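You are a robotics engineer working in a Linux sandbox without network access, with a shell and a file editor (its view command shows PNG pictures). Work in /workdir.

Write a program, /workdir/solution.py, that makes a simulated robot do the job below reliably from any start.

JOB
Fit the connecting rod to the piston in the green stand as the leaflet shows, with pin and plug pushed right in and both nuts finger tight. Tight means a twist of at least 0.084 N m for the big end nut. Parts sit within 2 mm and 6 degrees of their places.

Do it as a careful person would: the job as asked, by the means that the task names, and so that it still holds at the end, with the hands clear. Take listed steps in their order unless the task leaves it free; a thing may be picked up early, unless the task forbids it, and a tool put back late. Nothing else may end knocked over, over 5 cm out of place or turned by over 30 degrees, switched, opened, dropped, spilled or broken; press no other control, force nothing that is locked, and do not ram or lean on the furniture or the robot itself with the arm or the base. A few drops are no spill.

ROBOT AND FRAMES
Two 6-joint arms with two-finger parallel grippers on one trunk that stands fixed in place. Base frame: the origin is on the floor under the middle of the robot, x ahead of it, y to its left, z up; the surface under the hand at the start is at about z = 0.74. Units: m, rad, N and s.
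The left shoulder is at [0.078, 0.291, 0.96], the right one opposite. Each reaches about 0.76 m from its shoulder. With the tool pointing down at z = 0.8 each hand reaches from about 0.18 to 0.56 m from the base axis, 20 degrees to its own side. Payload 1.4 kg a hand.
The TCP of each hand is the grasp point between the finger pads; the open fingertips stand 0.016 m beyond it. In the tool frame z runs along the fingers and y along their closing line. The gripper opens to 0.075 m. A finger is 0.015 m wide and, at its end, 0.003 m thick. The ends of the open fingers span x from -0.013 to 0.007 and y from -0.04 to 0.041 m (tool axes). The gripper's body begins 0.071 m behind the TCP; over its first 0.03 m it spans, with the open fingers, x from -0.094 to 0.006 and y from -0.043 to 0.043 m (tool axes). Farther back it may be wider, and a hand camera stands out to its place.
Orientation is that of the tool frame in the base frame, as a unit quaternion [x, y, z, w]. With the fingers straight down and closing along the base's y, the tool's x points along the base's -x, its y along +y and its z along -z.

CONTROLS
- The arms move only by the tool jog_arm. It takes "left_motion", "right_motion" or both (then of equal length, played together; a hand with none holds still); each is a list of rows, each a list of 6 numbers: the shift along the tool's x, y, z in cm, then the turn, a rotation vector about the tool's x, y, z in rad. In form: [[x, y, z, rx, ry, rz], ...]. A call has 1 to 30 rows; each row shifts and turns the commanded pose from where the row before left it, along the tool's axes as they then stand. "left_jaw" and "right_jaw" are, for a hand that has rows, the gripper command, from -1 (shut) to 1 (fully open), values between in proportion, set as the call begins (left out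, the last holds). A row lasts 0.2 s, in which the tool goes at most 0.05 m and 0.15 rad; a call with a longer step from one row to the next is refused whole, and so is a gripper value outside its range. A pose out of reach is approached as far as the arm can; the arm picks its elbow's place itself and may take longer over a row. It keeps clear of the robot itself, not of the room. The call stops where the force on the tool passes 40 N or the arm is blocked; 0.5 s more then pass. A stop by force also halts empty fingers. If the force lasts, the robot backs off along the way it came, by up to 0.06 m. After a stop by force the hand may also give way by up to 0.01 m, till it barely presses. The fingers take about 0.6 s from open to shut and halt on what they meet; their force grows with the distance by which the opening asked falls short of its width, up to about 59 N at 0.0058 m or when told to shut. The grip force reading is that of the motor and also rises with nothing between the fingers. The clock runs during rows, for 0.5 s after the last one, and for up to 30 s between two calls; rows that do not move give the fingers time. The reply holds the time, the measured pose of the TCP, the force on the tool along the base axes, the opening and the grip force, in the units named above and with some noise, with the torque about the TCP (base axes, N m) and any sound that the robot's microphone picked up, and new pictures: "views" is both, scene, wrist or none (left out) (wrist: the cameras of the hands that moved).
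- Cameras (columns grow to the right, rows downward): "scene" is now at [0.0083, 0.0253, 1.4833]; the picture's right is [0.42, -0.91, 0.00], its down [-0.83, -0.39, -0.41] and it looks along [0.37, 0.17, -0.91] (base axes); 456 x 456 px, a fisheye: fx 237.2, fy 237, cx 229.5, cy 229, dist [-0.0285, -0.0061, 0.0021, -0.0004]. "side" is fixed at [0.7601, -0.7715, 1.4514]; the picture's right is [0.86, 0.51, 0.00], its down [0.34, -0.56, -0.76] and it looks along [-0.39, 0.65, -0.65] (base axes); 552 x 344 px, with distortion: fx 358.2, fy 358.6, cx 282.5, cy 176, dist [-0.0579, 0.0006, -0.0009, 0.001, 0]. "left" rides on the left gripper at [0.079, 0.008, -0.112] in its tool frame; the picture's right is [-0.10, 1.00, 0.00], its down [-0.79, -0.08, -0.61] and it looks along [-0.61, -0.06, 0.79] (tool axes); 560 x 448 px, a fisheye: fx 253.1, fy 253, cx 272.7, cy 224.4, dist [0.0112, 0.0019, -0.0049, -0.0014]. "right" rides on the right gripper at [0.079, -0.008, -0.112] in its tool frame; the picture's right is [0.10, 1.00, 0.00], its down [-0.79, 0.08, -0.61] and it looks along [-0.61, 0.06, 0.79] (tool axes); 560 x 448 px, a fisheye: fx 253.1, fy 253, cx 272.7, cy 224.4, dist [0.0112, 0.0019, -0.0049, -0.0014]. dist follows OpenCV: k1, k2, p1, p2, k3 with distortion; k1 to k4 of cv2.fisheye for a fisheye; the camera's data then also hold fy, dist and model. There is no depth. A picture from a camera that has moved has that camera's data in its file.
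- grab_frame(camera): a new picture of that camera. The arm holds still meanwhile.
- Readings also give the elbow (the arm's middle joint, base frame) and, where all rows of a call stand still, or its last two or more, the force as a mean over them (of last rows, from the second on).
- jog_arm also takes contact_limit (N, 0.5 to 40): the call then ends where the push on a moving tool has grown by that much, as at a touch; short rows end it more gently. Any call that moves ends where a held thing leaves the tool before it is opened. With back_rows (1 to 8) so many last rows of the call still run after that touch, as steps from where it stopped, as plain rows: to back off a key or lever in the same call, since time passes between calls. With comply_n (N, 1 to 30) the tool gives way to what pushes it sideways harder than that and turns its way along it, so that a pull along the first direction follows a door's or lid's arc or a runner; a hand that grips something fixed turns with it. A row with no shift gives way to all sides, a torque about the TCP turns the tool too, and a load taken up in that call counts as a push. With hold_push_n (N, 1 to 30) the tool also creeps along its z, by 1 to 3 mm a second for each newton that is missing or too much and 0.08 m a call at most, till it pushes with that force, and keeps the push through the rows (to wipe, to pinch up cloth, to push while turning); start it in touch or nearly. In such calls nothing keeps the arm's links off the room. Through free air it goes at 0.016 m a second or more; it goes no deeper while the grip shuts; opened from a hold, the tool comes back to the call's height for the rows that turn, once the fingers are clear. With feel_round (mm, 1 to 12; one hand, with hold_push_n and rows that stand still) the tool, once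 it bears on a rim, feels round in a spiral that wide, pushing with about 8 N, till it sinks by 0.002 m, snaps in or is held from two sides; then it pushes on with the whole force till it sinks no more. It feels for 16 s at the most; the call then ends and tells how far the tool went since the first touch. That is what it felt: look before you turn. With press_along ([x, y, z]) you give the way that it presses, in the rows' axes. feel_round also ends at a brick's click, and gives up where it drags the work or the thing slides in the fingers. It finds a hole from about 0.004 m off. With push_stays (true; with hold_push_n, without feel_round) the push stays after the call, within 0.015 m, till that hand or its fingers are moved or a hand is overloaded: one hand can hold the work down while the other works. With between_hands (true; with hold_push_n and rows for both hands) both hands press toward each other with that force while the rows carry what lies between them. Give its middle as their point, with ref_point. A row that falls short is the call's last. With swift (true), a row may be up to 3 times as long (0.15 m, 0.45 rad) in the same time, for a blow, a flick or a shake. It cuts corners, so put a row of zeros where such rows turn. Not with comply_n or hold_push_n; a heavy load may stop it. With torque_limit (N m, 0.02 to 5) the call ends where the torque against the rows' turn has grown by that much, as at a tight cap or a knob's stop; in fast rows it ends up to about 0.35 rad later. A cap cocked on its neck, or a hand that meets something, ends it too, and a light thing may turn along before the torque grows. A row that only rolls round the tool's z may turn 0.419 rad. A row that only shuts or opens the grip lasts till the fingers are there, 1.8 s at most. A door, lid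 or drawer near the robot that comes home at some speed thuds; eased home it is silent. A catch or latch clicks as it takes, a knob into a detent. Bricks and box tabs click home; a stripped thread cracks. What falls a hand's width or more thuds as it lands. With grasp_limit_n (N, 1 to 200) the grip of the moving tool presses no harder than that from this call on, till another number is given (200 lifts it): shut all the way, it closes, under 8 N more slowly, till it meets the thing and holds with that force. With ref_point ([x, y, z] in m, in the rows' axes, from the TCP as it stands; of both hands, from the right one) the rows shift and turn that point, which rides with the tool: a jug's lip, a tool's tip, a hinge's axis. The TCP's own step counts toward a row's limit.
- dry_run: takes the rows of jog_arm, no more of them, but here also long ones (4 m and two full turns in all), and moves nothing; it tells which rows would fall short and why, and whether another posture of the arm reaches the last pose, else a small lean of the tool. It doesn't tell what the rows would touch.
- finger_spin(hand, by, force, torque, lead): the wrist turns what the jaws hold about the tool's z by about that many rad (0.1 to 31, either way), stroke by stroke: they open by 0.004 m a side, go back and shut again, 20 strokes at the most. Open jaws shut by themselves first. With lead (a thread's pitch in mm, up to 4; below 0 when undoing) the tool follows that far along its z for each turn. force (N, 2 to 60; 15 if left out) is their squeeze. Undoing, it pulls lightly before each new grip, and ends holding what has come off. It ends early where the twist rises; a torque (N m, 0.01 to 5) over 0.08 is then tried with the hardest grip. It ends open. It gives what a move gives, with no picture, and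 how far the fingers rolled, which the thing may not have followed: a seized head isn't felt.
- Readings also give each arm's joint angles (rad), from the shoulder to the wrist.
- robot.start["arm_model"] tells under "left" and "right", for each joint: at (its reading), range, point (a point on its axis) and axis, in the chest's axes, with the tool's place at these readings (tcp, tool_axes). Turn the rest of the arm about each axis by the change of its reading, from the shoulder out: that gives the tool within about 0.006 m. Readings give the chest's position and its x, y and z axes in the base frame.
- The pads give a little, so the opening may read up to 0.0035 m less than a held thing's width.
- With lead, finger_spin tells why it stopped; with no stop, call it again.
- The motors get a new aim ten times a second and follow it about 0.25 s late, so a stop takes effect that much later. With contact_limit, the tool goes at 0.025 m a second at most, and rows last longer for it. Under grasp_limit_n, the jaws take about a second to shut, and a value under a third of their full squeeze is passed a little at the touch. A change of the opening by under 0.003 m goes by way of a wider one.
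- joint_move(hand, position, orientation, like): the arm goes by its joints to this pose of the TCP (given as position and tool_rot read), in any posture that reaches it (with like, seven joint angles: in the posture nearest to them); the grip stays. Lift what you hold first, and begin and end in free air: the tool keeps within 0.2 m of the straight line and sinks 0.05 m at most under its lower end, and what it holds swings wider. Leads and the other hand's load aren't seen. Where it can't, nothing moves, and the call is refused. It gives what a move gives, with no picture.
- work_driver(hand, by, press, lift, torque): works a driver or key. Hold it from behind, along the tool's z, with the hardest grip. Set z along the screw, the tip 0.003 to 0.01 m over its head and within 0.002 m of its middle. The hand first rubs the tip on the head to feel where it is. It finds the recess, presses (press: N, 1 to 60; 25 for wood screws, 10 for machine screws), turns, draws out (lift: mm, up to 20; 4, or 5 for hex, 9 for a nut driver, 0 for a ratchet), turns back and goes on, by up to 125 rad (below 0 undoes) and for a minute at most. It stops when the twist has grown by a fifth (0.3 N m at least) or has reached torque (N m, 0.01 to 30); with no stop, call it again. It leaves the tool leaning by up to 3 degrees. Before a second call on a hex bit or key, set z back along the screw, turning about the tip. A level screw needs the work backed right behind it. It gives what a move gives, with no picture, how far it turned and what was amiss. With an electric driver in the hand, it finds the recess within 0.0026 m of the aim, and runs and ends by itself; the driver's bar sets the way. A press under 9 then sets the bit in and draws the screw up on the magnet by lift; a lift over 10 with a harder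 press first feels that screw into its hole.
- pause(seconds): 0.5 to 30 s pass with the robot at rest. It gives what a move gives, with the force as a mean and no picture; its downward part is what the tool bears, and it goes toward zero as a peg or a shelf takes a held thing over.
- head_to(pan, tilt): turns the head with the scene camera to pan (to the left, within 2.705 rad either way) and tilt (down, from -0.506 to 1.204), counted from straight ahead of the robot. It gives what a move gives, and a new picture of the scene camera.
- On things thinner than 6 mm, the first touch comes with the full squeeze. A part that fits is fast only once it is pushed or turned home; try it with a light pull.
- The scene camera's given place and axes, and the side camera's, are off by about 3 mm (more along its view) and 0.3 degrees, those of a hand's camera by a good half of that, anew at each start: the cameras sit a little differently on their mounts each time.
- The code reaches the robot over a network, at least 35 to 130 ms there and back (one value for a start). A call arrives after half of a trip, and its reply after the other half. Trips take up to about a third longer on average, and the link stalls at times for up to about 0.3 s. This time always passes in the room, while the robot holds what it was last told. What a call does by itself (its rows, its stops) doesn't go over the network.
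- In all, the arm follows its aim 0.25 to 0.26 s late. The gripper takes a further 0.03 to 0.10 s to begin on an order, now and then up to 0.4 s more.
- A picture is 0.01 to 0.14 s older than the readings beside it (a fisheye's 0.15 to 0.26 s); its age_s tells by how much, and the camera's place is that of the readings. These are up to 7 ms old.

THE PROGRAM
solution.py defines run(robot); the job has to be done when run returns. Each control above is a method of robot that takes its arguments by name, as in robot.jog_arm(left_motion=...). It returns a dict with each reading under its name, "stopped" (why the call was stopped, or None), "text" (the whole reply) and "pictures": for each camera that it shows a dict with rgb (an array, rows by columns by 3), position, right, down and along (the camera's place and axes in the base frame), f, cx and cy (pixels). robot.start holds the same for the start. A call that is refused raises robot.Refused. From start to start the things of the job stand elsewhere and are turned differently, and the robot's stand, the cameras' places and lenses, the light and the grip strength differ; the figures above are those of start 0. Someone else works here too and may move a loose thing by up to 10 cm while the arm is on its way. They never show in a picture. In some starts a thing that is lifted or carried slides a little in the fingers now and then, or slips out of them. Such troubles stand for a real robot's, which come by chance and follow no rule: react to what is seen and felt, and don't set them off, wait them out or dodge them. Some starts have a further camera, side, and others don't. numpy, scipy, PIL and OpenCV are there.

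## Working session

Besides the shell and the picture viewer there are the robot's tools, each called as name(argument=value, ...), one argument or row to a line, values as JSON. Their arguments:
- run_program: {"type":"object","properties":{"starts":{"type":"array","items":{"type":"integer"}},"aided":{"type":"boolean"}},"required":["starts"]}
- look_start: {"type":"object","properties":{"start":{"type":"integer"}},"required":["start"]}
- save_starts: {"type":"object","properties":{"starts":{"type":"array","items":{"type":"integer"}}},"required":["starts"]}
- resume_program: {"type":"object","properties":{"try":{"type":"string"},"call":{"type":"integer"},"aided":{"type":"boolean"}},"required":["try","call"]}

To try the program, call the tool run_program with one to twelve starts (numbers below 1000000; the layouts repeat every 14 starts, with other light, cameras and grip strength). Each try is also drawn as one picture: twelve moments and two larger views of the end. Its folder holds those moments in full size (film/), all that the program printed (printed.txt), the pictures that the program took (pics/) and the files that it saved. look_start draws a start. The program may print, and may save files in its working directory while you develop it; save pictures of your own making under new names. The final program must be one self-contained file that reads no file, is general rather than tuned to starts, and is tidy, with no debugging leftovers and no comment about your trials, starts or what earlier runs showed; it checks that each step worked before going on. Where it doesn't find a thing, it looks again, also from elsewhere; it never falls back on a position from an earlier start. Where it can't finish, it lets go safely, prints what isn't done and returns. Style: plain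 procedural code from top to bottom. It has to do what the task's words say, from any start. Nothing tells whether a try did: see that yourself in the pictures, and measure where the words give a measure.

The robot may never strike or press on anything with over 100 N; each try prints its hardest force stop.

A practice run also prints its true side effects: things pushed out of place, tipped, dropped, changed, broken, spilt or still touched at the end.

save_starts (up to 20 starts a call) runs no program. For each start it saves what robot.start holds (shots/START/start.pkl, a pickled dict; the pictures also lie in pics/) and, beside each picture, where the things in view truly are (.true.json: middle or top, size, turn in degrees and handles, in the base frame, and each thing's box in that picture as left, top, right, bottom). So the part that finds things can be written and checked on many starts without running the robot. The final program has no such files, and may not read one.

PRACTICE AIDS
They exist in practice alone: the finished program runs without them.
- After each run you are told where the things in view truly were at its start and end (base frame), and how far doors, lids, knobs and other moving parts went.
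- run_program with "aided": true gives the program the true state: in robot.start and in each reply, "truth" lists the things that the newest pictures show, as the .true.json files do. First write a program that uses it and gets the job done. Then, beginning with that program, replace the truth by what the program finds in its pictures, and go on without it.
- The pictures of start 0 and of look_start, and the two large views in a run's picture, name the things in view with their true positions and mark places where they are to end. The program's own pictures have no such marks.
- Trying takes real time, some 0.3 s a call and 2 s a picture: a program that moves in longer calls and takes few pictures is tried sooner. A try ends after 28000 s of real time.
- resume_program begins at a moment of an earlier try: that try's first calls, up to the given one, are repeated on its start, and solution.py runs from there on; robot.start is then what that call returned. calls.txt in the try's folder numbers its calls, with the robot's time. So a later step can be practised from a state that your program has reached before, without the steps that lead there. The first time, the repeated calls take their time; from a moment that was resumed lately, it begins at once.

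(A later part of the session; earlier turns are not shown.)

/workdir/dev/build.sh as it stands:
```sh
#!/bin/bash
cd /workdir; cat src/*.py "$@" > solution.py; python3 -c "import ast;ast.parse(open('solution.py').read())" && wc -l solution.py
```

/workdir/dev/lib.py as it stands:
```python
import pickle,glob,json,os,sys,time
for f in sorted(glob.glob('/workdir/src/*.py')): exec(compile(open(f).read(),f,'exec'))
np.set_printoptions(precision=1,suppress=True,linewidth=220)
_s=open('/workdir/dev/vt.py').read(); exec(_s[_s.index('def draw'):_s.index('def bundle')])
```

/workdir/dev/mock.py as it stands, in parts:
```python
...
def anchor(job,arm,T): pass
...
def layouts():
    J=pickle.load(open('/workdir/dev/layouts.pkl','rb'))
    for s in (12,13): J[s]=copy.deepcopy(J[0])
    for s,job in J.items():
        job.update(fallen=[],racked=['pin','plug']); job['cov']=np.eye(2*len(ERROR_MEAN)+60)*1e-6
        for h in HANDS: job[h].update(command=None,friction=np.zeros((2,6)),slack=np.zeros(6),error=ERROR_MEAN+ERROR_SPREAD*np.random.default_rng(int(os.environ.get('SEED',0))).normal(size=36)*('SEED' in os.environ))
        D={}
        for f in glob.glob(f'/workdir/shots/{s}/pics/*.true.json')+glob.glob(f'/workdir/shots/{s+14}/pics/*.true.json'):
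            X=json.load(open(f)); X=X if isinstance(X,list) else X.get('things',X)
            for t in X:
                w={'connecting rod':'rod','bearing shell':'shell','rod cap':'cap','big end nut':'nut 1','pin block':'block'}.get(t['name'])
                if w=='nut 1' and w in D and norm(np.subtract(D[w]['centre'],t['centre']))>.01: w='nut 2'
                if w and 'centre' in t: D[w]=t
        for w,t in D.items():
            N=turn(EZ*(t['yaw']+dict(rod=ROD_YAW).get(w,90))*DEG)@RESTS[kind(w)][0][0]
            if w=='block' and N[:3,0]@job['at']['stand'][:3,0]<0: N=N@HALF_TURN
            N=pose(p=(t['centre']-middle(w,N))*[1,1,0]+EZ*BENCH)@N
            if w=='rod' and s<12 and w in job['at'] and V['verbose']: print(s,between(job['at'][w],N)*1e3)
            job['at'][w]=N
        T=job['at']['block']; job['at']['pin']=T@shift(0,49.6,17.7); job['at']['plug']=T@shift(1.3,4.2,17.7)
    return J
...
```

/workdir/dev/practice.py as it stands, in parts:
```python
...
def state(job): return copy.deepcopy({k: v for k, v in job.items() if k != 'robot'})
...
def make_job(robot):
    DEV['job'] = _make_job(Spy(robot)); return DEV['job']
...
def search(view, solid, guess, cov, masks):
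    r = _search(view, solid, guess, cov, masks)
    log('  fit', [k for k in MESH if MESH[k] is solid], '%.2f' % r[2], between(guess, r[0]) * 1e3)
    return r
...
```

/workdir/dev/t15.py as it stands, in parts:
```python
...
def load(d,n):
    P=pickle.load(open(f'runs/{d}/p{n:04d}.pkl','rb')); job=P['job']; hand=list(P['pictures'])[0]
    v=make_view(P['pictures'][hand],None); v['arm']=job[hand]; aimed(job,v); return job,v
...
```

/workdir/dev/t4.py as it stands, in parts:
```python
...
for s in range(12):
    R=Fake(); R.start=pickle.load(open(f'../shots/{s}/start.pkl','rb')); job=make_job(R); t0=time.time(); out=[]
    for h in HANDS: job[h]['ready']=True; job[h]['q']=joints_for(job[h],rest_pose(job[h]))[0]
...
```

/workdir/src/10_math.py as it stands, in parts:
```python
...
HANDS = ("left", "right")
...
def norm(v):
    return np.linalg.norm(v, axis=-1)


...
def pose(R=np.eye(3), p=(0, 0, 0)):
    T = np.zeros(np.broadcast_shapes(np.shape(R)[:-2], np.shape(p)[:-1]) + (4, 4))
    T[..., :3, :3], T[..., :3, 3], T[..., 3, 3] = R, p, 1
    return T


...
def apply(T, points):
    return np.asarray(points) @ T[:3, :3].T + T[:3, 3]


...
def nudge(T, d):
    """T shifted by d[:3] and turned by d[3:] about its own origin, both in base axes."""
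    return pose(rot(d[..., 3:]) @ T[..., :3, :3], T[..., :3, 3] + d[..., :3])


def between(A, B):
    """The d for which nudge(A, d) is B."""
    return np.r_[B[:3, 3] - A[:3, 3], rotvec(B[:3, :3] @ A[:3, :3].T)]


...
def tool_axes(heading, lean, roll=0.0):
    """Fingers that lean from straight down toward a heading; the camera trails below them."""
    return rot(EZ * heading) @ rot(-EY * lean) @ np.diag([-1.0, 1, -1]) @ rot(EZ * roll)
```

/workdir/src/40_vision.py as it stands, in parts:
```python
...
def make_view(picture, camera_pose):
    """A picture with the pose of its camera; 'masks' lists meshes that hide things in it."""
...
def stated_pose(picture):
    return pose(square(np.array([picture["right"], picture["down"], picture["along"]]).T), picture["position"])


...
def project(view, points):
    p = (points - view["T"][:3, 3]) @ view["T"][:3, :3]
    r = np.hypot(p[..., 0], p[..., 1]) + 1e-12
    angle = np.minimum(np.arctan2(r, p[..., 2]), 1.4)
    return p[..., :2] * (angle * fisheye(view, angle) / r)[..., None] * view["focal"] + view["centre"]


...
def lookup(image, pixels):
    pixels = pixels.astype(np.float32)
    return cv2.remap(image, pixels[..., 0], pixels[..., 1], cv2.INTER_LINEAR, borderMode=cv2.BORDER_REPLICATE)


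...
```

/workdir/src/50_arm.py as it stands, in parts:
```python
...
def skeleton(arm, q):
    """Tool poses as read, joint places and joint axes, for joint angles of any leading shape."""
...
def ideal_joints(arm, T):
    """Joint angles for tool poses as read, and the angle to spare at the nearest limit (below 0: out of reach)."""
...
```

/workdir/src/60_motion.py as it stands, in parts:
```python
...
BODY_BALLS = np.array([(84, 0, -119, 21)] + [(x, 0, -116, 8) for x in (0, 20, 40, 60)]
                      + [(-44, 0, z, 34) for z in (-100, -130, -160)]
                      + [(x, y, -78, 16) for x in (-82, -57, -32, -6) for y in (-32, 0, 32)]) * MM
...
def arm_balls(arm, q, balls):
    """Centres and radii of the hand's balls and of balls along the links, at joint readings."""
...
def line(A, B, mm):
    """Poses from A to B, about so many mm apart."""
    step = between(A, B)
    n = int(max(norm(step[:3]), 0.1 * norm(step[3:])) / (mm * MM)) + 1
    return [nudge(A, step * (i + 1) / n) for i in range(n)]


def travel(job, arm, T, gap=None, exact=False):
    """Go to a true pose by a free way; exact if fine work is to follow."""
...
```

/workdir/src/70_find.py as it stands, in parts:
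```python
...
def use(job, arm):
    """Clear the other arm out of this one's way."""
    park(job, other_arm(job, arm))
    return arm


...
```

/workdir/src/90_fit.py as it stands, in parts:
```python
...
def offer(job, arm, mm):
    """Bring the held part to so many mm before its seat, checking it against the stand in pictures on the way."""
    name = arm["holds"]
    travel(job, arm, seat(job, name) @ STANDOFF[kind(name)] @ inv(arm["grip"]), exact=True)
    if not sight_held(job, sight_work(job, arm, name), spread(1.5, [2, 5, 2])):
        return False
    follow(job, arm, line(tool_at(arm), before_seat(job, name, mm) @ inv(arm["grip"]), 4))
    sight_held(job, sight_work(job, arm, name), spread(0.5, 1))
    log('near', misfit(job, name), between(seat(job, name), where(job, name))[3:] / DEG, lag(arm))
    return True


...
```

```bash
cd /workdir; for s in 2 4; do echo == $s; grep -v "fit \[\|survey\|mount\|trim True\|  work" runs/026_start$s/log.txt | cut -c1-190; done
```

```text
== 2
[53 120s 136s] CHECKPOINT cal
[57 133s 149s] recognise rod 2 0.8585194123067534
[57 133s 152s] plan rod left 1.9 [-0.1 -1.  -0.   0.4] []
[64 148s 163s]   shut 18.3 [0.8 0.1 0.3]
[65 151s 166s] grasp rod left 18.3 [-0.8  0.  -0.3  0.   0.   0. ]
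[73 169s 185s] recognise rod 2 0.8671369290796913
[73 169s 185s] plan rod left 0.5 None 0.504507594833704
[78 181s 195s]   shut 18.599999999999998 [-0.2  0.  -0.6]
[79 184s 198s] grasp rod left 18.599999999999998 [0.2 0.  0.6 0.  0.  0. ]
[80 184s 200s] CHECKPOINT rod
[86 197s 218s] near [ 0.  -2.  34.3] [ 0.3  0.2 -0.4] lag [  2.  -21.6 -16.  -62.   -6.1  -4.3]
[90 202s 224s] enter 0 0 [ 0.9 -0.  24.2]
[95 208s 234s] enter 0 0 [ 1.3 -0.9 15.1]
[103 222s 251s] at_seat rod True [-0.8  0.4 -1.9] [ 0.  -0.1  0.1] [([0.57, 0.1, 0.852], 90.0, 0)]
[103 222s 251s] CHECKPOINT rodin
[104 224s 252s] NOTE jog_arm stopped in row 3 (left hand): the force on the tool passed its limit at 40 N (the readings are from after the stop); the commanded pose is now the measured one s
[112 234s 261s] NOTE jog_arm stopped in row 2 (left hand): the force on the tool passed its limit at 41 N (the readings are from after the stop); the commanded pose is now the measured one s
[114 236s 263s] NOTE jog_arm stopped in row 2 (left hand): the force on the tool passed its limit at 41 N (the readings are from after the stop); the commanded pose is now the measured one s
[116 238s 265s] NOTE jog_arm stopped in row 2 (left hand): the force on the tool passed its limit at 41 N (the readings are from after the stop); the commanded pose is now the measured one s
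[118 240s 267s] NOTE jog_arm stopped in row 2 (left hand): the force on the tool passed its limit at 42 N (the readings are from after the stop); the commanded pose is now the measured one s
[120 242s 269s] NOTE jog_arm stopped in row 2 (left hand): the force on the tool passed its limit at 44 N (the readings are from after the stop); the commanded pose is now the measured one s
[122 244s 271s] NOTE jog_arm stopped in row 2 (left hand): the force on the tool passed its limit at 43 N (the readings are from after the stop); the commanded pose is now the measured one s
[124 246s 272s] NOTE jog_arm stopped in row 2 (left hand): the force on the tool passed its limit at 42 N (the readings are from after the stop); the commanded pose is now the measured one s
[125 247s 273s]   trim False 16 [-19.3 -15.1  17.7]
[126 248s 274s]   shut 0.0 [-10.1 -15.7 -23.3]
[128 252s 278s] SLIPPED rod
[133 259s 288s] at_seat rod True [-1.  -0.3 -2.5] [-0.1 -1.1  1.6] [([0.57, 0.1, 0.852], 90.0, 0)]
[133 259s 288s] CHECKPOINT rodin
[139 269s 297s]   shut 0.0 [-0.3 -0.3  0.2]
[141 272s 300s] SLIPPED rod
[146 279s 307s] at_seat rod True [-0.8 -0.2 -1.9] [0.1 0.7 0.1] [([0.57, 0.1, 0.852], 90.0, 0)]
[146 279s 307s] CHECKPOINT rodin
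[151 287s 316s]   shut 0.0 [0.3 0.1 0.6]
[153 291s 319s] SLIPPED rod
[158 298s 327s] at_seat rod True [-0.9 -0.4 -2.1] [ 0.1  1.5 -0.6] [([0.57, 0.1, 0.852], 90.0, 0)]
[158 298s 327s] CHECKPOINT rodin
[163 307s 335s]   shut 0.0 [-0.1 -0.4  1.1]
[165 310s 338s] SLIPPED rod
[170 318s 347s] at_seat rod True [-0.5 -0.3 -1.5] [ 0.1  0.6 -0.8] [([0.57, 0.1, 0.852], 90.0, 0)]
[170 318s 347s] CHECKPOINT rodin
[170 318s 347s] CHECKPOINT roddone
[174 332s 360s] recognise block 2 0.9066695875901726
[174 332s 360s] plan pin right 1.2 None 1.2288394751328457
[180 346s 372s]   shut 14.7 [ 0.3  0.7 -0.4]
[181 348s 376s] grasp pin right 14.7 [-0.3  0.   0.4  0.   0.   0. ]
[182 348s 377s] CHECKPOINT pin
[187 356s 390s] near [-52.6   2.3   1.4] [ 0.3 -0.2  0.3] lag [-0.3 -5.4  1.9 -4.8  5.2 -1.5]
[196 365s 402s]   trim False 9 [-0.3 -0.4 -1.6]
[196 365s 402s] enter 0 0 [-50.5  -0.6  -1.6]
[205 378s 421s] at_seat pin True [-18.6  -0.    0.2] [0.  0.8 0. ] [([0.551, 0.1, 0.786], -91.0, 90)]
[205 378s 421s] CHECKPOINT pinin
[212 389s 431s] CHECKPOINT pindone
[214 395s 437s] recognise block 2 0.9149797050915612
[214 395s 437s] plan plug right 0.5 None 0.5192126100046783
[222 409s 452s]   shut 14.3 [-0.1 -0.3  0. ]
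[223 412s 455s] grasp plug right 14.3 [ 0.1  0.  -0.   0.   0.   0. ]
[224 412s 456s] CHECKPOINT plug
[229 419s 467s] near [-21.8   0.3   0.9] [ 0.1 -0.   0.5] lag [ 2.4 -1.5 -7.9  2.9  6.   6.4]
[233 423s 472s] enter 0 0 [-16.1   0.2   0.3]
[242 437s 491s] at_seat plug True [-4.1  0.2 -0.1] [-0.  -0.1 -0.3] [([0.548, 0.1, 0.786], -91.0, 91)]
[242 437s 491s]   copper 0.94345665
[242 437s 491s] CHECKPOINT plugin
[247 446s 501s] poked -0.2306106661244374
[249 450s 506s] at_seat plug True [ 0.8 -0.  -0. ] [ 0.  -0.1  0. ] [([0.551, 0.1, 0.786], -92.0, 89)]
[249 450s 506s]   copper 0.8547435
[249 450s 506s] CHECKPOINT plugdone
[253 464s 519s] recognise shell 16 0.9465390861709702
[253 464s 519s] plan shell left 0.9 None 0.8569858966214216
[256 472s 526s] NOTE jog_arm None left hand out of reach, approached as far as the arm can: row 1 (row 1: the arm would meet the robot's body; short by 0.018 m and 0.0 rad)
[258 473s 528s] NOTE jog_arm None left hand out of reach, approached as far as the arm can: row 1 (row 1: the arm would meet the robot's body; short by 0.036 m and 0.017 rad)
[260 475s 529s] NOTE jog_arm None left hand out of reach, approached as far as the arm can: row 1 (row 1: the arm would meet the robot's body; short by 0.037 m and 0.017 rad)
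[261 476s 530s] Traceback (most recent call last):
  File "solution.py", line 1859, in run
    arms = {name: fit_part(job, name) for name in SEAT}
                  ~~~~~~~~^^^^^^^^^^^
  File "solution.py", line 1818, in fit_part
    arm, plan = place(job, name, plan), None
                ~~~~~^^^^^^^^^^^^^^^^^
  File "solution.py", line 1794, in place
    arm = plan["arm"] if plan and grasp(job, name, plan) else pick(job, name)
                                                              ~~~~^^^^^^^^^^^
  File "solution.py", line 1532, in pick
    if grasp(job, name, plan):
       ~~~~~^^^^^^^^^^^^^^^^^
  File "solution.py", line 1487, in grasp
    travel(job, arm, shift(z=25) @ job["at"][name] @ G, gap=opening(width), exact=True)
    ~~~~~~^^^^^^^^^^^^^^^^^^^^^^^^^^^^^^^^^^^^^^^^^^^^^^^^^^^^^^^^^^^^^^^^^^^^^^^^^^^^^
  File "solution.py", line 1044, in travel
    raise Unfinished("the %s arm was stopped on its way" % arm["hand"])
<run_path>.Unfinished: the left arm was stopped on its way

== 4
[54 107s 126s] CHECKPOINT cal
[58 122s 140s] recognise rod 2 0.8571160053768874
[58 122s 140s] plan rod left 0.8 None 0.8346638399174671
[64 134s 150s]   shut 18.599999999999998 [ 1.1 -0.3 -1.1]
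[65 137s 153s] grasp rod left 18.599999999999998 [-1.1  0.   1.1  0.   0.   0. ]
[66 137s 155s] CHECKPOINT rod
[72 152s 174s] near [ 1.4 -1.7 34.2] [-0.6 -0.2  0.2] lag [ -0.6 -20.6 -16.3 -25.4 -25.5  -1.6]
[74 156s 176s] enter 0 0 [-0.7 -0.1 24.9]
[86 171s 196s]   trim False 9 [0.1 3.6 1.4]
[87 172s 198s] enter 0 0 [ 5.   2.8 15.3]
[95 189s 222s] enter 2 0 [ 1.5  0.4 12.7]
[111 216s 260s]   trim False 9 [0.5 1.1 1.1]
[112 218s 262s] enter -2 0 [ 0.8  1.4 12.7]
[122 240s 293s] enter 0 2 [-0.   2.6 12.2]
[131 255s 311s] at_seat rod True [-0.8  0.4 -1.9] [-0.1  0.2  0.6] [([0.544, 0.262, 0.852], 134.0, 0)]
[131 255s 311s] CHECKPOINT rodin
[137 265s 322s]   shut 17.6 [-0.3 -0.2  0.7]
[138 268s 325s] grasp rod left 17.6 [ 0.3  0.  -0.7  0.   0.   0. ]
[139 268s 327s] CHECKPOINT rod
[144 275s 340s] near [ 1.1 -3.7 37.3] [ 0.  -1.  -0.5] lag [ -0.2 -15.6 -16.6 -23.3 -23.   -5.8]
[146 278s 343s] enter 0 0 [-0.9  0.9 22.1]
[150 283s 350s] enter 0 0 [ 0.3 -1.4 14.6]
[165 307s 383s] enter 2 0 [ 2.6 -0.5 11.9]
[179 333s 420s] enter -2 0 [-1.8  0.2 11. ]
[187 348s 439s] at_seat rod True [-0.5  0.  -0.8] [-0.8  0.7 -0.1] [([0.544, 0.262, 0.852], 134.0, 0)]
[187 348s 439s] CHECKPOINT rodin
[187 348s 439s] CHECKPOINT roddone
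[190 358s 448s] recognise block 2 0.7117101475614166
[190 358s 449s] plan pin left 1.6 None 1.6009155389951109
[200 375s 465s]   shut 14.8 [ 0.9  0.6 -0.6]
[201 378s 468s] grasp pin left 14.8 [-0.9  0.   0.6  0.   0.   0. ]
[202 378s 469s] CHECKPOINT pin
[207 384s 480s] near [-50.4   1.8  -0.4] [-0.8  0.8  0.5] lag [-2.6 -5.4 -6.8 -2.6  1.5  6.3]
[221 398s 500s]   trim False 9 [-1.1  0.4 -0.5]
[221 398s 500s] enter 0 0 [-46.2   0.2  -0.6]
[229 411s 518s] at_seat pin True [-19.7  -0.4   0.1] [-0.2  0.2 -0.5] [([0.528, 0.246, 0.786], -46.0, 90)]
[229 411s 518s] CHECKPOINT pinin
[237 424s 530s] CHECKPOINT pindone
[240 433s 540s] recognise block 2 0.8908309188328809
[240 433s 540s] plan plug left 1.1 None 1.143447454644907
[253 454s 560s]   shut 14.6 [-0.1  0.5 -0.1]
[254 456s 564s] grasp plug left 14.6 [0.1 0.  0.1 0.  0.  0. ]
[255 456s 565s] CHECKPOINT plug
[260 464s 576s] near [-21.4  -0.   -2.4] [-0.4 -0.   0.1] lag [ -1.4  -7.2 -10.9   9.7  -5.7   0.2]
[267 471s 585s] enter 0 0 [-16.1  -1.1   0.5]
[274 482s 602s] at_seat plug True [-3.1 -0.   0. ] [-0.  0. -0.] [([0.528, 0.246, 0.786], -45.0, 92)]
[274 482s 602s]   copper 0.94944227
[274 482s 602s] CHECKPOINT plugin
[282 495s 617s] poked 0.1752533312688971
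[284 499s 622s] at_seat plug True [-0.   0.   0.1] [-0.   0.  -0.2] [([0.531, 0.248, 0.786], -45.0, 90)]
[284 499s 622s]   copper 0.94356954
[284 499s 622s] CHECKPOINT plugdone
[286 505s 630s] recognise shell 16 0.9305257093525454
[286 505s 632s] plan shell left 2.2 [-0.6 -0.7  0.4  0.4] []
[292 521s 646s]   shut 23.900000000000002 [-0.2 -0.9  0.3]
[293 524s 649s] grasp shell left 23.900000000000002 [ 0.2  0.  -0.3  0.   0.  -0. ]
[302 545s 671s] recognise shell 16 0.9434310136186912
[302 545s 671s] plan shell left 0.5 None 0.4932233121734875
[311 560s 687s]   shut 38.6 [ 0.6  0.7 -0.1]
[312 563s 691s] grasp shell left 38.6 [-0.6  0.   0.1  0.   0.   0. ]
[313 563s 693s] CHECKPOINT shell
[319 575s 710s] near [-0.1 -0.  18.7] [-0.2  0.2 -0.4] lag [-1.1 -5.5 -5.8  0.6 -2.5 -2.2]
[323 580s 715s] enter 0 0 [-0.5 -0.1  6.3]
[327 585s 723s] at_seat shell True [ 0.1 -0.2  0.1] [3.2 2.9 0.1] [([0.544, 0.262, 0.881], 135.0, 5)]
[327 585s 723s] CHECKPOINT shellin
[327 585s 723s] CHECKPOINT shelldone
[329 593s 732s] recognise cap 2 0.7154077841001256
[329 593s 734s] plan cap left 2.2 [-0.3  0.9  0.1  0.4] []
[334 604s 744s]   shut 18.8 [-1.1 -0.  -0.5]
[335 606s 747s] grasp cap left 18.8 [1.1 0.  0.5 0.  0.  0. ]
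[342 618s 761s] recognise cap 2 0.5230014379234811
[342 618s 763s] plan cap left 2.2 [-0.8 -0.5  0.3  0.4] []
[347 629s 774s]   shut 18.8 [-1.1 -0.4  0.2]
[348 632s 778s] grasp cap left 18.8 [ 1.1  0.  -0.2  0.   0.   0. ]
[355 646s 796s] recognise cap 2 0.7840261012626742
[355 646s 797s] plan cap left 2.2 [-0.5  0.9  0.2  0.4] []
[363 661s 813s]   shut 18.8 [-1.   0.3 -0.3]
[364 664s 816s] NOTE jog_arm stopped in row 11 (left hand): the held thing left the tool; the commanded pose is now the measured one stopped in row 11 (left hand): the held thing left the to
[365 664s 816s] SLIPPED cap
[369 670s 824s] recognise cap 2 0.6922378833796051
[369 670s 826s] plan cap left 2.2 [-0.6 -0.8  0.2  0.4] []
[376 683s 838s]   shut 18.8 [-0.6 -0.1  0.2]
[377 686s 842s] grasp cap left 18.8 [ 0.6  0.  -0.2  0.   0.   0. ]
[384 701s 860s] recognise cap 2 0.7385834228868882
[384 701s 862s] plan cap left 2.2 [-0.3  0.9  0.1  0.5] []
[389 716s 874s]   shut 18.8 [-0.3 -0.1  0.4]
[390 718s 878s] grasp cap left 18.8 [ 0.3  0.  -0.4  0.   0.   0. ]
[398 736s 898s] recognise cap 2 0.8631536012141101
[398 736s 900s] plan cap left 2.2 [-0.8  0.5  0.3  0.4] []
[407 757s 917s]   shut 18.8 [-0.7  0.3 -1.1]
[408 760s 920s] grasp cap left 18.8 [0.7 0.  1.1 0.  0.  0. ]
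[415 774s 935s] recognise cap 2 0.7964638828186087
[415 774s 937s] plan cap left 2.2 [-0.4  0.9  0.1  0.4] []
[420 788s 949s]   shut 18.8 [-0.2 -0.9  0.9]
[421 791s 953s] grasp cap left 18.8 [ 0.2  0.  -0.9  0.   0.   0. ]
[429 807s 971s] recognise cap 2 0.7640022805084502
[429 807s 973s] plan cap left 2.3 [-0.2  1.   0.1  0.4] []
[435 824s 987s]   shut 18.8 [ 0.5 -0.2 -0.2]
[436 826s 990s] grasp cap left 18.8 [-0.5  0.   0.2  0.   0.   0. ]
[444 843s 1009s] recognise cap 2 0.8635681567297497
[444 843s 1011s] plan cap left 2.2 [-0.7  0.7  0.2  0.4] []
[450 860s 1024s]   shut 18.8 [-0.1 -0.7  0.4]
[451 863s 1028s] grasp cap left 18.8 [ 0.1  0.  -0.4  0.   0.   0. ]
[458 874s 1043s] recognise cap 2 0.6990943977181705
[458 874s 1045s] plan cap left 2.2 [-0.8 -0.6  0.3  0.4] []
[463 885s 1055s]   shut 18.8 [-0.8 -0.9  0.6]
[464 888s 1059s] grasp cap left 18.8 [ 0.8  0.  -0.6  0.   0.   0. ]
[471 900s 1073s] recognise cap 2 0.7249227491049552
[471 900s 1074s] plan cap left 2.2 [-0.4  0.9  0.2  0.5] []
[478 913s 1085s]   shut 18.8 [0.5 0.1 0.2]
[479 916s 1089s] grasp cap left 18.9 [-0.5  0.  -0.2  0.   0.   0. ]
[486 930s 1105s] recognise cap 2 0.676742164547383
[486 930s 1107s] plan cap left 2.2 [-0.4  0.9  0.1  0.5] []
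[497 949s 1123s]   shut 18.8 [-0.3  0.4 -0.3]
[498 952s 1126s] grasp cap left 18.8 [0.3 0.  0.3 0.  0.  0. ]
[503 961s 1136s] Traceback (most recent call last):
  File "solution.py", line 1859, in run
    arms = {name: fit_part(job, name) for name in SEAT}
                  ~~~~~~~~^^^^^^^^^^^
  File "solution.py", line 1818, in fit_part
    arm, plan = place(job, name, plan), None
                ~~~~~^^^^^^^^^^^^^^^^^
  File "solution.py", line 1794, in place
    arm = plan["arm"] if plan and grasp(job, name, plan) else pick(job, name)
                                                              ~~~~^^^^^^^^^^^
  File "solution.py", line 1537, in pick
    raise Unfinished("the %s could not be picked up" % name)
<run_path>.Unfinished: the cap could not be picked up
```

```bash
cd /workdir && sed -n '/CHECKPOINT cal/,/CHECKPOINT roddone/p' runs/026_start4/log.txt | grep -v survey | cut -c1-130 | awk 'NR>8' | head -150
```

```text
[66 137s 155s]   fit ['rod'] 0.83 [ 0.3  0.6 -0.3  0.7 -8.5 -1.4]
[66 137s 155s] CHECKPOINT rod
[70 148s 168s]   fit ['stand'] 0.69 [-0.3  1.8 -0.1 -0.3  1.4  5.1]
[70 148s 168s]   fit ['rod'] 0.62 [  0.3   0.2  -0.6  18.  -24.   37.4]
[72 152s 174s]   fit ['stand'] 0.69 [-0.1  0.6  0.2 -1.1  0.1  2.2]
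[72 152s 174s]   fit ['rod'] 0.59 [ 0.  -0.  -0.1 -8.   5.9  4.2]
[72 152s 174s] near [ 1.4 -1.7 34.2] [-0.6 -0.2  0.2] lag [ -0.6 -20.6 -16.3 -25.4 -25.5  -1.6]
[73 154s 175s]   trim True 1 [ 0.  -0.2  0.4]
[74 156s 176s] enter 0 0 [-0.7 -0.1 24.9]
[75 157s 179s]   work 0.5 0 [ 0.1 -1.4  1.7]
[76 159s 180s]   work 0.5 0 [ 0.3 -1.7  1.6]
[77 162s 184s]   work 2 1 [-1.   4.  -6.1]
[86 171s 196s]   trim False 9 [0.1 3.6 1.4]
[87 172s 198s] enter 0 0 [ 5.   2.8 15.3]
[88 174s 200s]   work 1 0 [ 5.4  3.  12.5]
[89 177s 205s]   work 4 1 [ 5.3  3.3 12.2]
[90 181s 209s]   work 6 1.5 [ 5.3  3.4 12.5]
[91 184s 213s]   work 7 2 [ 5.4  4.3 12.1]
[93 186s 218s]   fit ['stand'] 0.70 [-0.5 -0.2  0.1  0.3  2.2 -0.6]
[93 186s 218s]   fit ['rod'] 0.62 [-0.6  0.2  0.1  0.7  6.4 -2.1]
[94 188s 220s]   trim True 1 [-0.7 -0.5 -0.2]
[95 189s 222s] enter 2 0 [ 1.5  0.4 12.7]
[96 191s 224s]   work 1 0 [ 0.2  0.1 11.2]
[97 194s 228s]   work 4 1 [ 0.3 -0.3 10.8]
[98 198s 234s]   work 6 1.5 [-0.1 -0.2 10.4]
[99 201s 238s]   work 7 2 [-1.4 -0.5  8.9]
[100 205s 242s]   work 7 2 [-1.1  0.4  7.8]
[102 207s 247s]   fit ['stand'] 0.69 [ 0.2 -0.4  0.2 -0.9 -0.4  0.1]
[102 207s 247s]   fit ['rod'] 0.65 [-0.2  1.5  0.6 15.9 15.6 -2.1]
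[111 216s 260s]   trim False 9 [0.5 1.1 1.1]
[112 218s 262s] enter -2 0 [ 0.8  1.4 12.7]
[113 220s 264s]   work 1 0 [ 4.1  2.1 10. ]
[114 223s 268s]   work 4 1 [3.8 2.4 9.4]
[115 226s 273s]   work 6 1.5 [3.9 2.1 9.1]
[116 230s 277s]   work 7 2 [2.9 1.1 7.5]
[117 233s 282s]   work 7 2 [2.9 0.4 6.7]
[119 236s 287s]   fit ['stand'] 0.68 [-0.4 -1.1  0.  -0.4 -0.3 -0.7]
[119 236s 287s]   fit ['rod'] 0.64 [-0.2 -0.2 -0.   1.8  2.3  2. ]
[121 238s 291s]   trim True 2 [-0.2  0.3 -2.4]
[122 240s 293s] enter 0 2 [-0.   2.6 12.2]
[123 241s 294s]   work 1 0 [-0.  -1.3  7.6]
[124 243s 296s]   work 1 0 [-0.2 -1.6  1.8]
[125 245s 299s]   work 1 0 [-0.2 -1.8  1.6]
[126 248s 303s]   work 4 1 [ 1.8 -0.8 -1.7]
[131 255s 311s]   fit ['stand'] 0.69 [ 0.5  0.7  0.1  0.8 -1.1  1.3]
[131 255s 311s]   fit ['rod'] 0.81 [-3.1 -2.3 -1.5 -1.5  3.3 10.3]
[131 255s 311s] at_seat rod True [-0.8  0.4 -1.9] [-0.1  0.2  0.6] [([0.544, 0.262, 0.852], 134.0, 0)]
[131 255s 311s] CHECKPOINT rodin
[134 259s 317s]   fit ['rod'] 0.82 [-1.6 -1.4  0.6  1.3 -1.9  0.9]
[136 263s 320s]   trim True 1 [1.  0.2 0.1]
[137 265s 322s]   shut 17.6 [-0.3 -0.2  0.7]
[138 268s 325s] grasp rod left 17.6 [ 0.3  0.  -0.7  0.   0.   0. ]
[139 268s 327s]   fit ['rod'] 0.61 [  0.1  -0.3   1.7 -28.6  22.   18.7]
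[139 268s 327s] CHECKPOINT rod
[142 271s 332s]   fit ['stand'] 0.72 [-0.2  0.3 -0.3  0.5  0.5  0.4]
[142 271s 333s]   fit ['rod'] 0.64 [  1.    0.8   0.8  37.2 -46.   12.4]
[144 275s 340s]   fit ['stand'] 0.70 [-0.2  1.3  0.1 -0.3 -0.2  2.4]
[144 275s 340s]   fit ['rod'] 0.59 [-0.   0.  -0.2  3.2 -2.  -4.3]
[144 275s 340s] near [ 1.1 -3.7 37.3] [ 0.  -1.  -0.5] lag [ -0.2 -15.6 -16.6 -23.3 -23.   -5.8]
[145 277s 342s]   trim True 1 [-0.4 -0.4 -1.1]
[146 278s 343s] enter 0 0 [-0.9  0.9 22.1]
[147 280s 345s]   work 0.5 0 [-1.1  1.3 -0.7]
[149 282s 348s]   trim True 2 [ 0.6 -0.8  1.1]
[150 283s 350s] enter 0 0 [ 0.3 -1.4 14.6]
[151 285s 352s]   work 1 0 [ 0.6 -1.9 12.2]
[152 288s 356s]   work 4 1 [ 0.6 -2.1 12.2]
[153 292s 360s]   work 6 1.5 [-0.4 -2.5 12.6]
[154 295s 365s]   work 7 2 [-0.7 -2.4 12.4]
[156 297s 370s]   fit ['stand'] 0.71 [-0.3 -1.3  0.2  0.8  0.9 -2.2]
[156 297s 370s]   fit ['rod'] 0.62 [  0.2  -0.9  -0.1 -51.9  41.5  -3.9]
[164 306s 381s]   trim True 8 [ 0.1  0.6 -2.3]
[165 307s 383s] enter 2 0 [ 2.6 -0.5 11.9]
[166 309s 385s]   work 1 0 [ 1.5 -1.8  9.4]
[167 312s 390s]   work 4 1 [ 1.  -1.8  9.1]
[168 316s 394s]   work 6 1.5 [ 0.3 -2.7  7.6]
[169 319s 398s]   work 6 1.5 [-0.2 -2.2  7. ]
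[170 322s 403s]   work 7 2 [-0.1 -2.1  6.9]
[172 325s 409s]   fit ['stand'] 0.68 [-0.1  0.9 -0.1  0.3 -0.4  2.2]
[172 325s 409s]   fit ['rod'] 0.67 [  0.6  -0.7   0.8   1.2 -29.2   1.8]
[178 332s 418s]   trim True 6 [ 0.1 -0.1 -1.3]
[179 333s 420s] enter -2 0 [-1.8  0.2 11. ]
[180 335s 422s]   work 1 0 [ 0.7 -0.5  8. ]
[181 338s 427s]   work 4 1 [ 0.5 -0.3  7.9]
[182 341s 431s]   work 6 1.5 [ 1.1  0.6 -1.6]
[187 348s 439s]   fit ['stand'] 0.69 [ 0.4 -0.2  0.1  0.3 -1.   0. ]
[187 348s 439s]   fit ['rod'] 0.81 [ -1.8  -1.5  -0.7 -13.3  12.1  -1.9]
[187 348s 439s] at_seat rod True [-0.5  0.  -0.8] [-0.8  0.7 -0.1] [([0.544, 0.262, 0.852], 134.0, 0)]
[187 348s 439s] CHECKPOINT rodin
[187 348s 439s] CHECKPOINT roddone
```

```bash
cd /workdir && python3 dev/pv.py 026_start4 70 72 131 026_start2 86 103 026_start5 92 names=stand,piston,rod zoom=all size=520x416 cols=3
```

```text
(no output)
```

View /workdir/v/a.png

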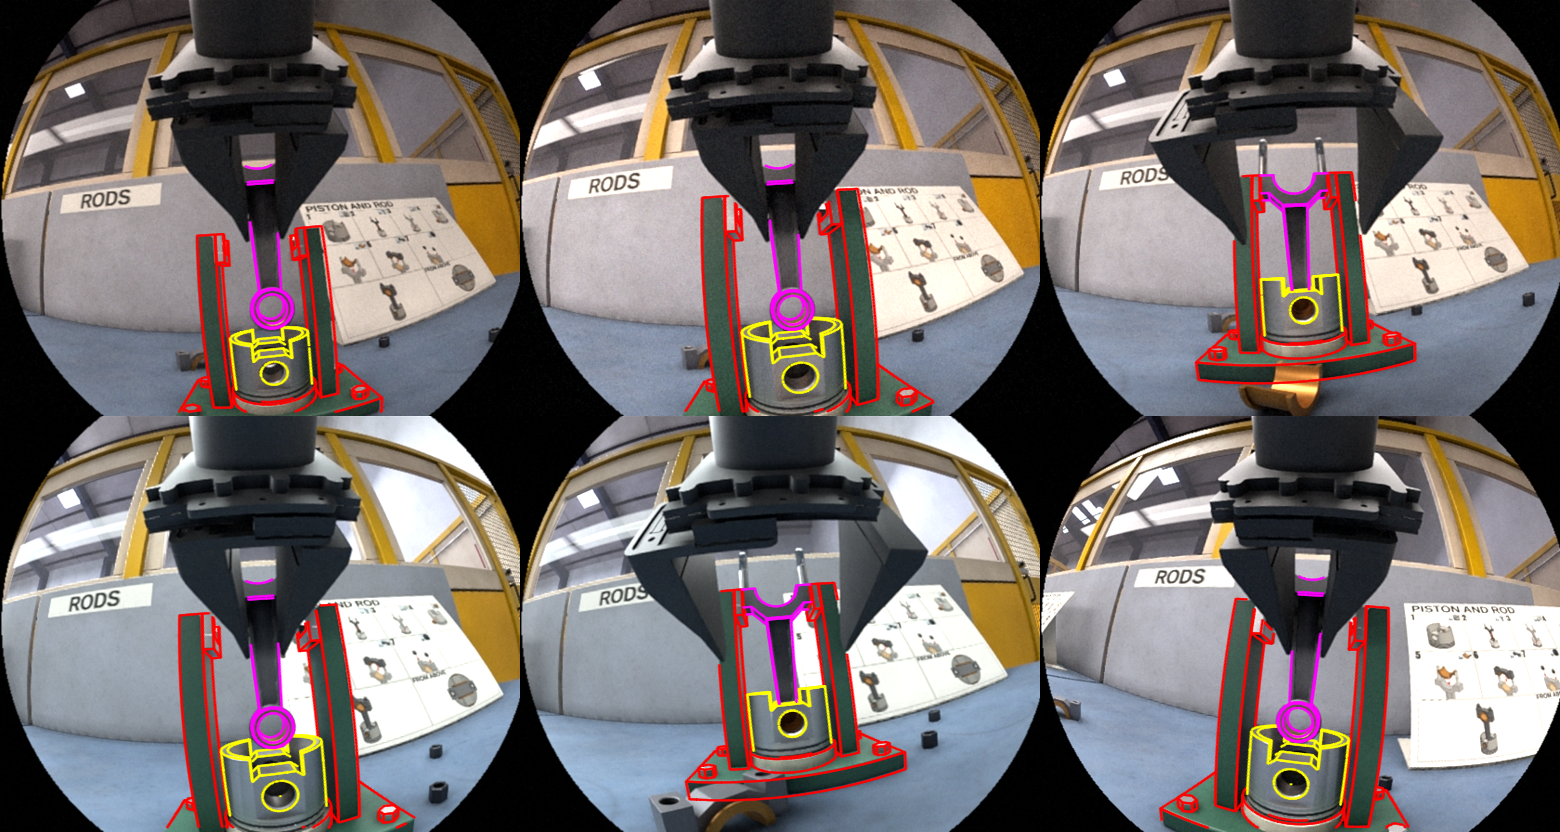

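```bash
cd /workdir && cat > dev/x4.py <<'E'
@guarded
def run(robot):
    job = make_job(robot); R = np.random.default_rng(1); out = []
    for hand in HANDS: anchor(job, job[hand], job[hand]["read"])
    for hand in HANDS:
        arm = use(job, job[hand]); s = 1 if hand == 'left' else -1
        travel(job, arm, pose(tool_axes(-0.3 * s, 0.6), [0.45, 0.2 * s, 0.86]), exact=True)
        n = 0
        while n < 260:
            T = pose(tool_axes(R.uniform(-1.8, 1.8), R.uniform(0, 1.3), R.normal() * 0.2), [R.uniform(0.2, 0.42), s * R.uniform(-0.2, 0.4), R.uniform(0.75, 0.95)])
            q, spare = ideal_joints(arm, T)
            if spare < 0.03: continue
            c, r = arm_balls(arm, q, BODY_BALLS)
            if (norm(c[:, :2]) - r).min() > 0.2 and R.random() > 0.08: continue
            n += 1; d = between(arm['command'], T); A = arm['command'][:3, :3]
            try: t = robot.dry_run(**{hand + '_motion': [np.r_[100 * d[:3] @ A, d[3:] @ A].tolist()]})['text']
            except robot.Refused as e: t = 'REFUSED %s' % e
            out.append((hand, arm['command'], T, t))
    pickle.dump((state(job), out), open('dry.pkl', 'wb'))
E
dev/build.sh dev/practice.py dev/x4.py
```

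```text
1952 solution.py
```

run_program(
  starts=[0],
  aided=true,
)

```text
start 0: the program ran to its end; ended at 45 s after 528 calls; force stops 0; side effects: none; picture: runs/027_start0/film.png
truly, at the start (base frame, m): connecting rod middle [0.432, 0.104, 0.749], turned -76.0 degrees; gudgeon pin middle [0.45, -0.119, 0.758], turned -76.0 degrees; pin plug middle [0.462, -0.163, 0.758], turned -76.0 degrees; bearing shell middle [0.437, -0.025, 0.75], turned 27.0 degrees; rod cap middle [0.402, 0.307, 0.752], turned -13.0 degrees; big end nut middle [0.645, -0.196, 0.746], turned 20.0 degrees; big end nut middle [0.617, -0.313, 0.746], turned 2.0 degrees; engine piston middle [0.57, 0.0, 0.781], turned -90.0 degrees; pin block middle [0.462, -0.167, 0.747], turned -76.0 degrees
truly, at the end (base frame, m): connecting rod middle [0.432, 0.104, 0.749], turned -76.0 degrees; gudgeon pin middle [0.45, -0.119, 0.758], turned -76.0 degrees; pin plug middle [0.462, -0.163, 0.758], turned -76.0 degrees; bearing shell middle [0.437, -0.025, 0.75], turned 27.0 degrees; rod cap middle [0.402, 0.307, 0.752], turned -13.0 degrees; big end nut middle [0.645, -0.196, 0.746], turned 20.0 degrees; big end nut middle [0.617, -0.313, 0.746], turned 2.0 degrees; pin block middle [0.462, -0.167, 0.747], turned -76.0 degrees; engine piston middle [0.57, 0.0, 0.781], turned -90.0 degrees; leaflet middle [0.798, -0.243, 0.873], turned -93.0 degrees
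```

```bash
cd /workdir && tail -3 runs/027_start0/log.txt; python3 - <<'E'
import pickle,re,collections
job,out=pickle.load(open('runs/027_start0/dry.pkl','rb'))
C=collections.Counter(re.sub(r'-?\d+\.?\d*','N',o[3])[:260] for o in out)
for k,v in C.most_common(12): print(v,k)
E
```

```text
413 every row is in reach
43 left hand would fall short: row N (row N: the arm would meet the robot's body; short by N m and N rad; no clear posture reaches the last pose from here; it does with the tool turned by [N, N, N] rad about the base axes)
41 right hand would fall short: row N (row N: the arm would meet the robot's body; short by N m and N rad; no clear posture reaches the last pose from here; it does with the tool turned by [N, N, N] rad about the base axes)
12 right hand would fall short: row N (row N: the arm would meet the robot's body; short by N m and N rad; no clear posture reaches the last pose from here)
11 left hand would fall short: row N (row N: the arm would meet the robot's body; short by N m and N rad; no clear posture reaches the last pose from here)tail: cannot open 'runs/027_start0/log.txt' for reading: No such file or directory
```

```bash
cd /workdir && cat > dev/t19.py <<'E'
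exec(open('/workdir/dev/lib.py').read())
import re
job,out=pickle.load(open('runs/027_start0/dry.pkl','rb'))
rows=[]
for hand,A,T,t in out:
    arm=job[hand]; m=re.search(r'short by ([\d.]+) m',t)
    q,_=ideal_joints(arm,T); pl=skeleton(arm,q)[1]
    c,r=arm_balls(arm,q,BODY_BALLS)
    b=None
    if m:
        d=between(A,T); B=nudge(A,d*(1-float(m[1])/norm(d[:3]))); b=arm_balls(arm,ideal_joints(arm,B)[0],BODY_BALLS)[0]
    rows.append((bool(m),c,r,b,pl))
bad=np.array([x[0] for x in rows]); C=np.array([x[1] for x in rows]); r=rows[0][2]
def room(C,X,Y,rr):
    o=np.abs(C[...,:2])-[X-rr,Y-rr]
    return (norm(np.maximum(o,0))+np.minimum(o.max(-1),0)-rr-r)
res=[]
for X in np.arange(.04,.22,.005):
  for Y in np.arange(.04,.25,.01):
    for rr in (0,.04):
      d=room(C,X,Y,rr).min(-1); res.append((((d<0)!=bad).sum(),X,Y,rr,d[bad].max(),d[~bad].min()))
for x in sorted(res)[:6]: print(np.round(x,3).tolist())
_,X,Y,rr,*_=sorted(res)[0]
for x in [x for x in rows if x[0]][:40]:
    d=room(x[3],X,Y,rr); print('%.0f'%(d.min()*1e3),d.argmin(),x[3][d.argmin()]*1e3)
E
python3 dev/t19.py
```

```text
[89.0, 0.085, 0.08, 0.0, 0.187, -0.069]
[90.0, 0.06, 0.15, 0.0, 0.119, -0.063]
[91.0, 0.07, 0.1, 0.0, 0.168, -0.054]
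[92.0, 0.055, 0.14, 0.0, 0.13, -0.053]
[92.0, 0.06, 0.13, 0.0, 0.139, -0.045]
[92.0, 0.065, 0.08, 0.0, 0.188, -0.049]
13 26 [ 144.4  101.5 1113.5]
12 25 [ 139.5  108.6 1131.5]
28 26 [ 160.    99.7 1115.2]
17 28 [ 147.4  103.1 1033.3]
71 29 [ 179.5  154.8 1043.5]
45 25 [ 170.7  120.6 1150.5]
78 29 [ 165.7  179.9 1046.7]
87 0 [180.2 132.1 821.4]
87 29 [ 184.5  174.6 1019.2]
14 25 [ 144.1  103.5 1139.3]
58 28 [ 180.2  130.3 1051.7]
66 0 [168.5 104.6 872.2]
159 26 [ 140.8  281.5 1139.9]
171 24 [  75.8  300.7 1224.1]
21 24 [ 144.4  118.1 1152.7]
102 0 [181.  156.6 859.9]
79 0 [181.2 107.9 829.5]
45 25 [ 173.6  114.3 1145.3]
46 27 [ 157.6  143.  1113.4]
32 30 [ 139.7  129.3 1007.8]
35 28 [ 153.   130.2 1071.5]
16 25 [ 149.1   97.2 1137.2]
-9 25 [ 122.    97.3 1155.2]
-12 25 [ 122.3   85.3 1116.5]
76 29 [164.9 177.6 977.1]
40 26 [ 152.5  139.5 1146.5]
94 29 [170.9 195.3 992.2]
51 25 [ 161.1  146.6 1164.2]
99 8 [192.7 120.7 875.2]
24 29 [ 143.3  125.  1007.9]
91 0 [188.2 122.3 859.3]
56 27 [ 167.5  146.9 1097.9]
20 24 [ 147.4  112.  1146.1]
47 25 [ 162.8  137.7 1157.1]
60 0 [165.7  41.6 873. ]
89 0 [178.5 138.3 843.1]
26 24 [ 150.4  119.  1151.1]
17 24 [ 146.1  107.7 1142.6]
-5 24 [ 130.1   71.5 1107.6]
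111 14 [200.1 133.5 899.7]
```

```bash
cd /workdir && ls runs/026_start2/film | head -20; python3 -c "
import cv2,numpy as np
a=cv2.imread('runs/026_start2/film.png'); print(a.shape)
b=cv2.resize(cv2.imread('shots/0/pics/000_side.png'),None,fx=2,fy=2); cv2.imwrite('v/b.png',b)"
```

```text
00_0s.png
01_14s.png
02_18s.png
03_52s.png
04_85s.png
05_116s.png
06_159s.png
07_202s.png
08_253s.png
09_316s.png
10_400s.png
11_483s.png
(1000, 1280, 3)
```

View /workdir/v/b.png

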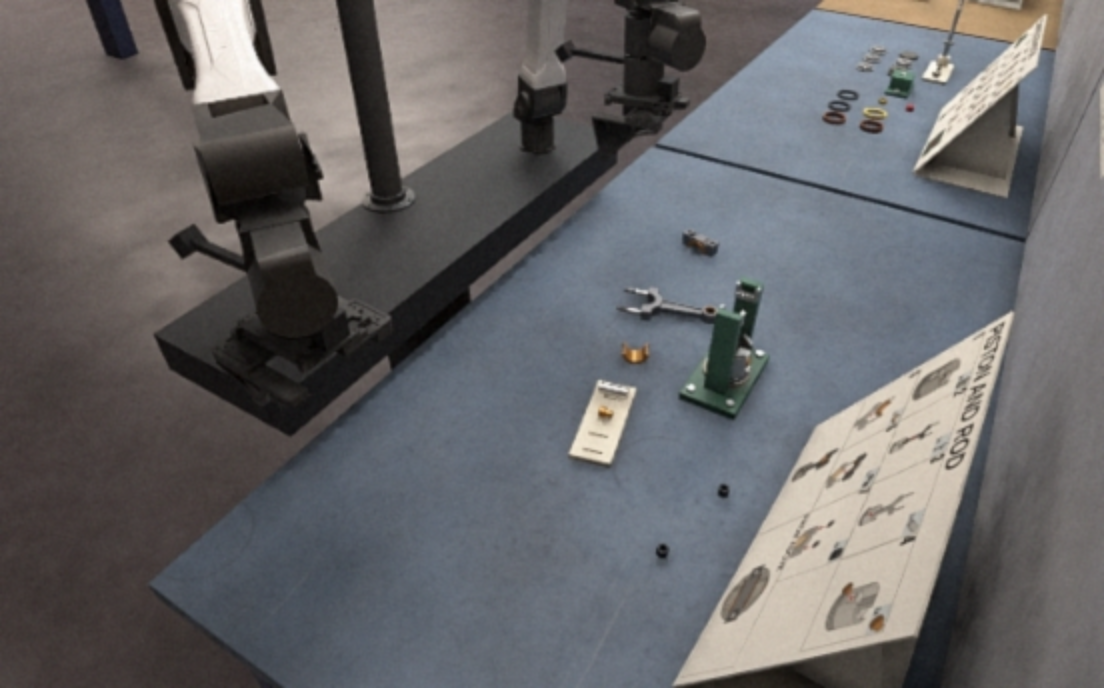

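```bash
cd /workdir && cat >> dev/t19.py <<'E'
print('plate')
def room(C,X,Z0,Z1):
    o=np.abs(C-[0,0,(Z0+Z1)/2])-[X,.45,(Z1-Z0)/2]
    d=norm(np.maximum(o,0))+np.minimum(o.max(-1),0)-r
    d[...,20:25]=1
    return d
res=[]
for X in np.arange(.1,.2,.005):
  for Z0 in np.arange(.7,.85,.01):
    for Z1 in np.arange(.85,.98,.01):
      d=room(C,X,Z0,Z1).min(-1); res.append((((d<0)!=bad).sum(),X,Z0,Z1,d[bad].max(),d[~bad].min()))
for x in sorted(res)[:6]: print(np.round(x,3).tolist())
_,X,Z0,Z1,*_=sorted(res)[0]
for x in rows:
    d=room(x[1],X,Z0,Z1)
    if (d.min()<0)!=x[0]: print(x[0],'%.0f'%(d.min()*1e3),d.argmin(),x[1][d.argmin()]*1e3, 'cam',x[1][0]*1e3)
J=json.load(open('shots/0/pics/000_side.json')); print(J)
E
python3 dev/t19.py | sed -n '/plate/,$p'; python3 - <<'E'
exec(open('/workdir/dev/lib.py').read())
J=pickle.load(open('/workdir/dev/layouts.pkl','rb'))
ims=[]
for s in (0,1,2,3,4,6,7,10):
    S=pickle.load(open(f'shots/{s}/start.pkl','rb')); pic=S['pictures']['scene']; v=make_view(pic,stated_pose(pic))
    T=J[s]['at']['stand']; g=np.moveaxis(np.mgrid[.4:-.45:-.0025,.6:-.6:-.0025],0,-1); P=apply(T,np.concatenate([g,0*g[...,:1]],-1))
    im=lookup(v['image'],project(v,P)).astype(np.uint8)[...,::-1].copy()
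    for x in (-.3,-.35,0,.3): cv2.line(im,(0,int((.4-x)/.0025)),(60,int((.4-x)/.0025)),(0,0,255),1); cv2.line(im,(200,int((.4-x)/.0025)),(220,int((.4-x)/.0025)),(0,0,255),1)
    cv2.putText(im,str(s),(5,20),0,.7,(0,255,255),2); ims.append(im)
cv2.imwrite('v/a.png',np.vstack([np.hstack(ims[:3]),np.hstack(ims[3:6]),np.hstack(ims[6:]+[ims[0]*0])]))
E
```

```text
plate
[17.0, 0.16, 0.79, 0.85, 0.024, 0.0]
[18.0, 0.16, 0.79, 0.86, 0.019, -0.009]
[18.0, 0.16, 0.8, 0.85, 0.024, 0.0]
[18.0, 0.16, 0.81, 0.85, 0.024, 0.0]
[19.0, 0.16, 0.78, 0.85, 0.024, -0.005]
[19.0, 0.16, 0.78, 0.86, 0.019, -0.009]
True 2 0 [182.6 -34.  788.4] cam [182.6 -34.  788.4]
True 13 17 [ 184.9 -100.2  864.1] cam [206.8  -7.4 822.8]
True 0 0 [180.7 249.8 855.3] cam [180.7 249.8 855.3]
True 16 17 [192.4 -51.8 838. ] cam [209.6  44.8 872.2]
True 11 17 [ 187.1 -103.8  846.9] cam [199.2  -0.6 841.9]
True 21 0 [199.5  60.8 864.6] cam [199.5  60.8 864.6]
True 0 0 [149.   81.3 871.4] cam [149.   81.3 871.4]
True 24 17 [ 185.5 -127.1  880.5] cam [213.2 -47.2 820. ]
True 3 0 [ 183.9 -106.8  850.7] cam [ 183.9 -106.8  850.7]
True 2 0 [ 103.  -121.9  872.9] cam [ 103.  -121.9  872.9]
True 3 4 [168.7 -59.3 782.5] cam [156.3 -61.7 761.9]
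True 0 0 [153.1 243.8 871.1] cam [153.1 243.8 871.1]
True 3 0 [124.1  -0.1 873.5] cam [124.1  -0.1 873.5]
True 7 17 [ 183.3 -404.2  841.9] cam [ 157.9 -311.7  882. ]
True 2 0 [119.4 144.1 873. ] cam [119.4 144.1 873. ]
True 5 10 [175.9  51.6 863.9] cam [ 228.7 -111.   896.1]
True 0 0 [161.6  50.6 871.4] cam [161.6  50.6 871.4]
{'position': [0.7601, -0.7715, 1.4514], 'right': [0.8577, 0.5141, 0.0], 'down': [0.3359, -0.5604, -0.7571], 'along': [-0.3892, 0.6494, -0.6533], 'f': 358.2, 'cx': 282.5, 'cy': 176.0, 'fy': 358.6, 'dist': [-0.0579, 0.0006, -0.0009, 0.001, 0], 'model': 'radial', 'age_s': 0.091}
```

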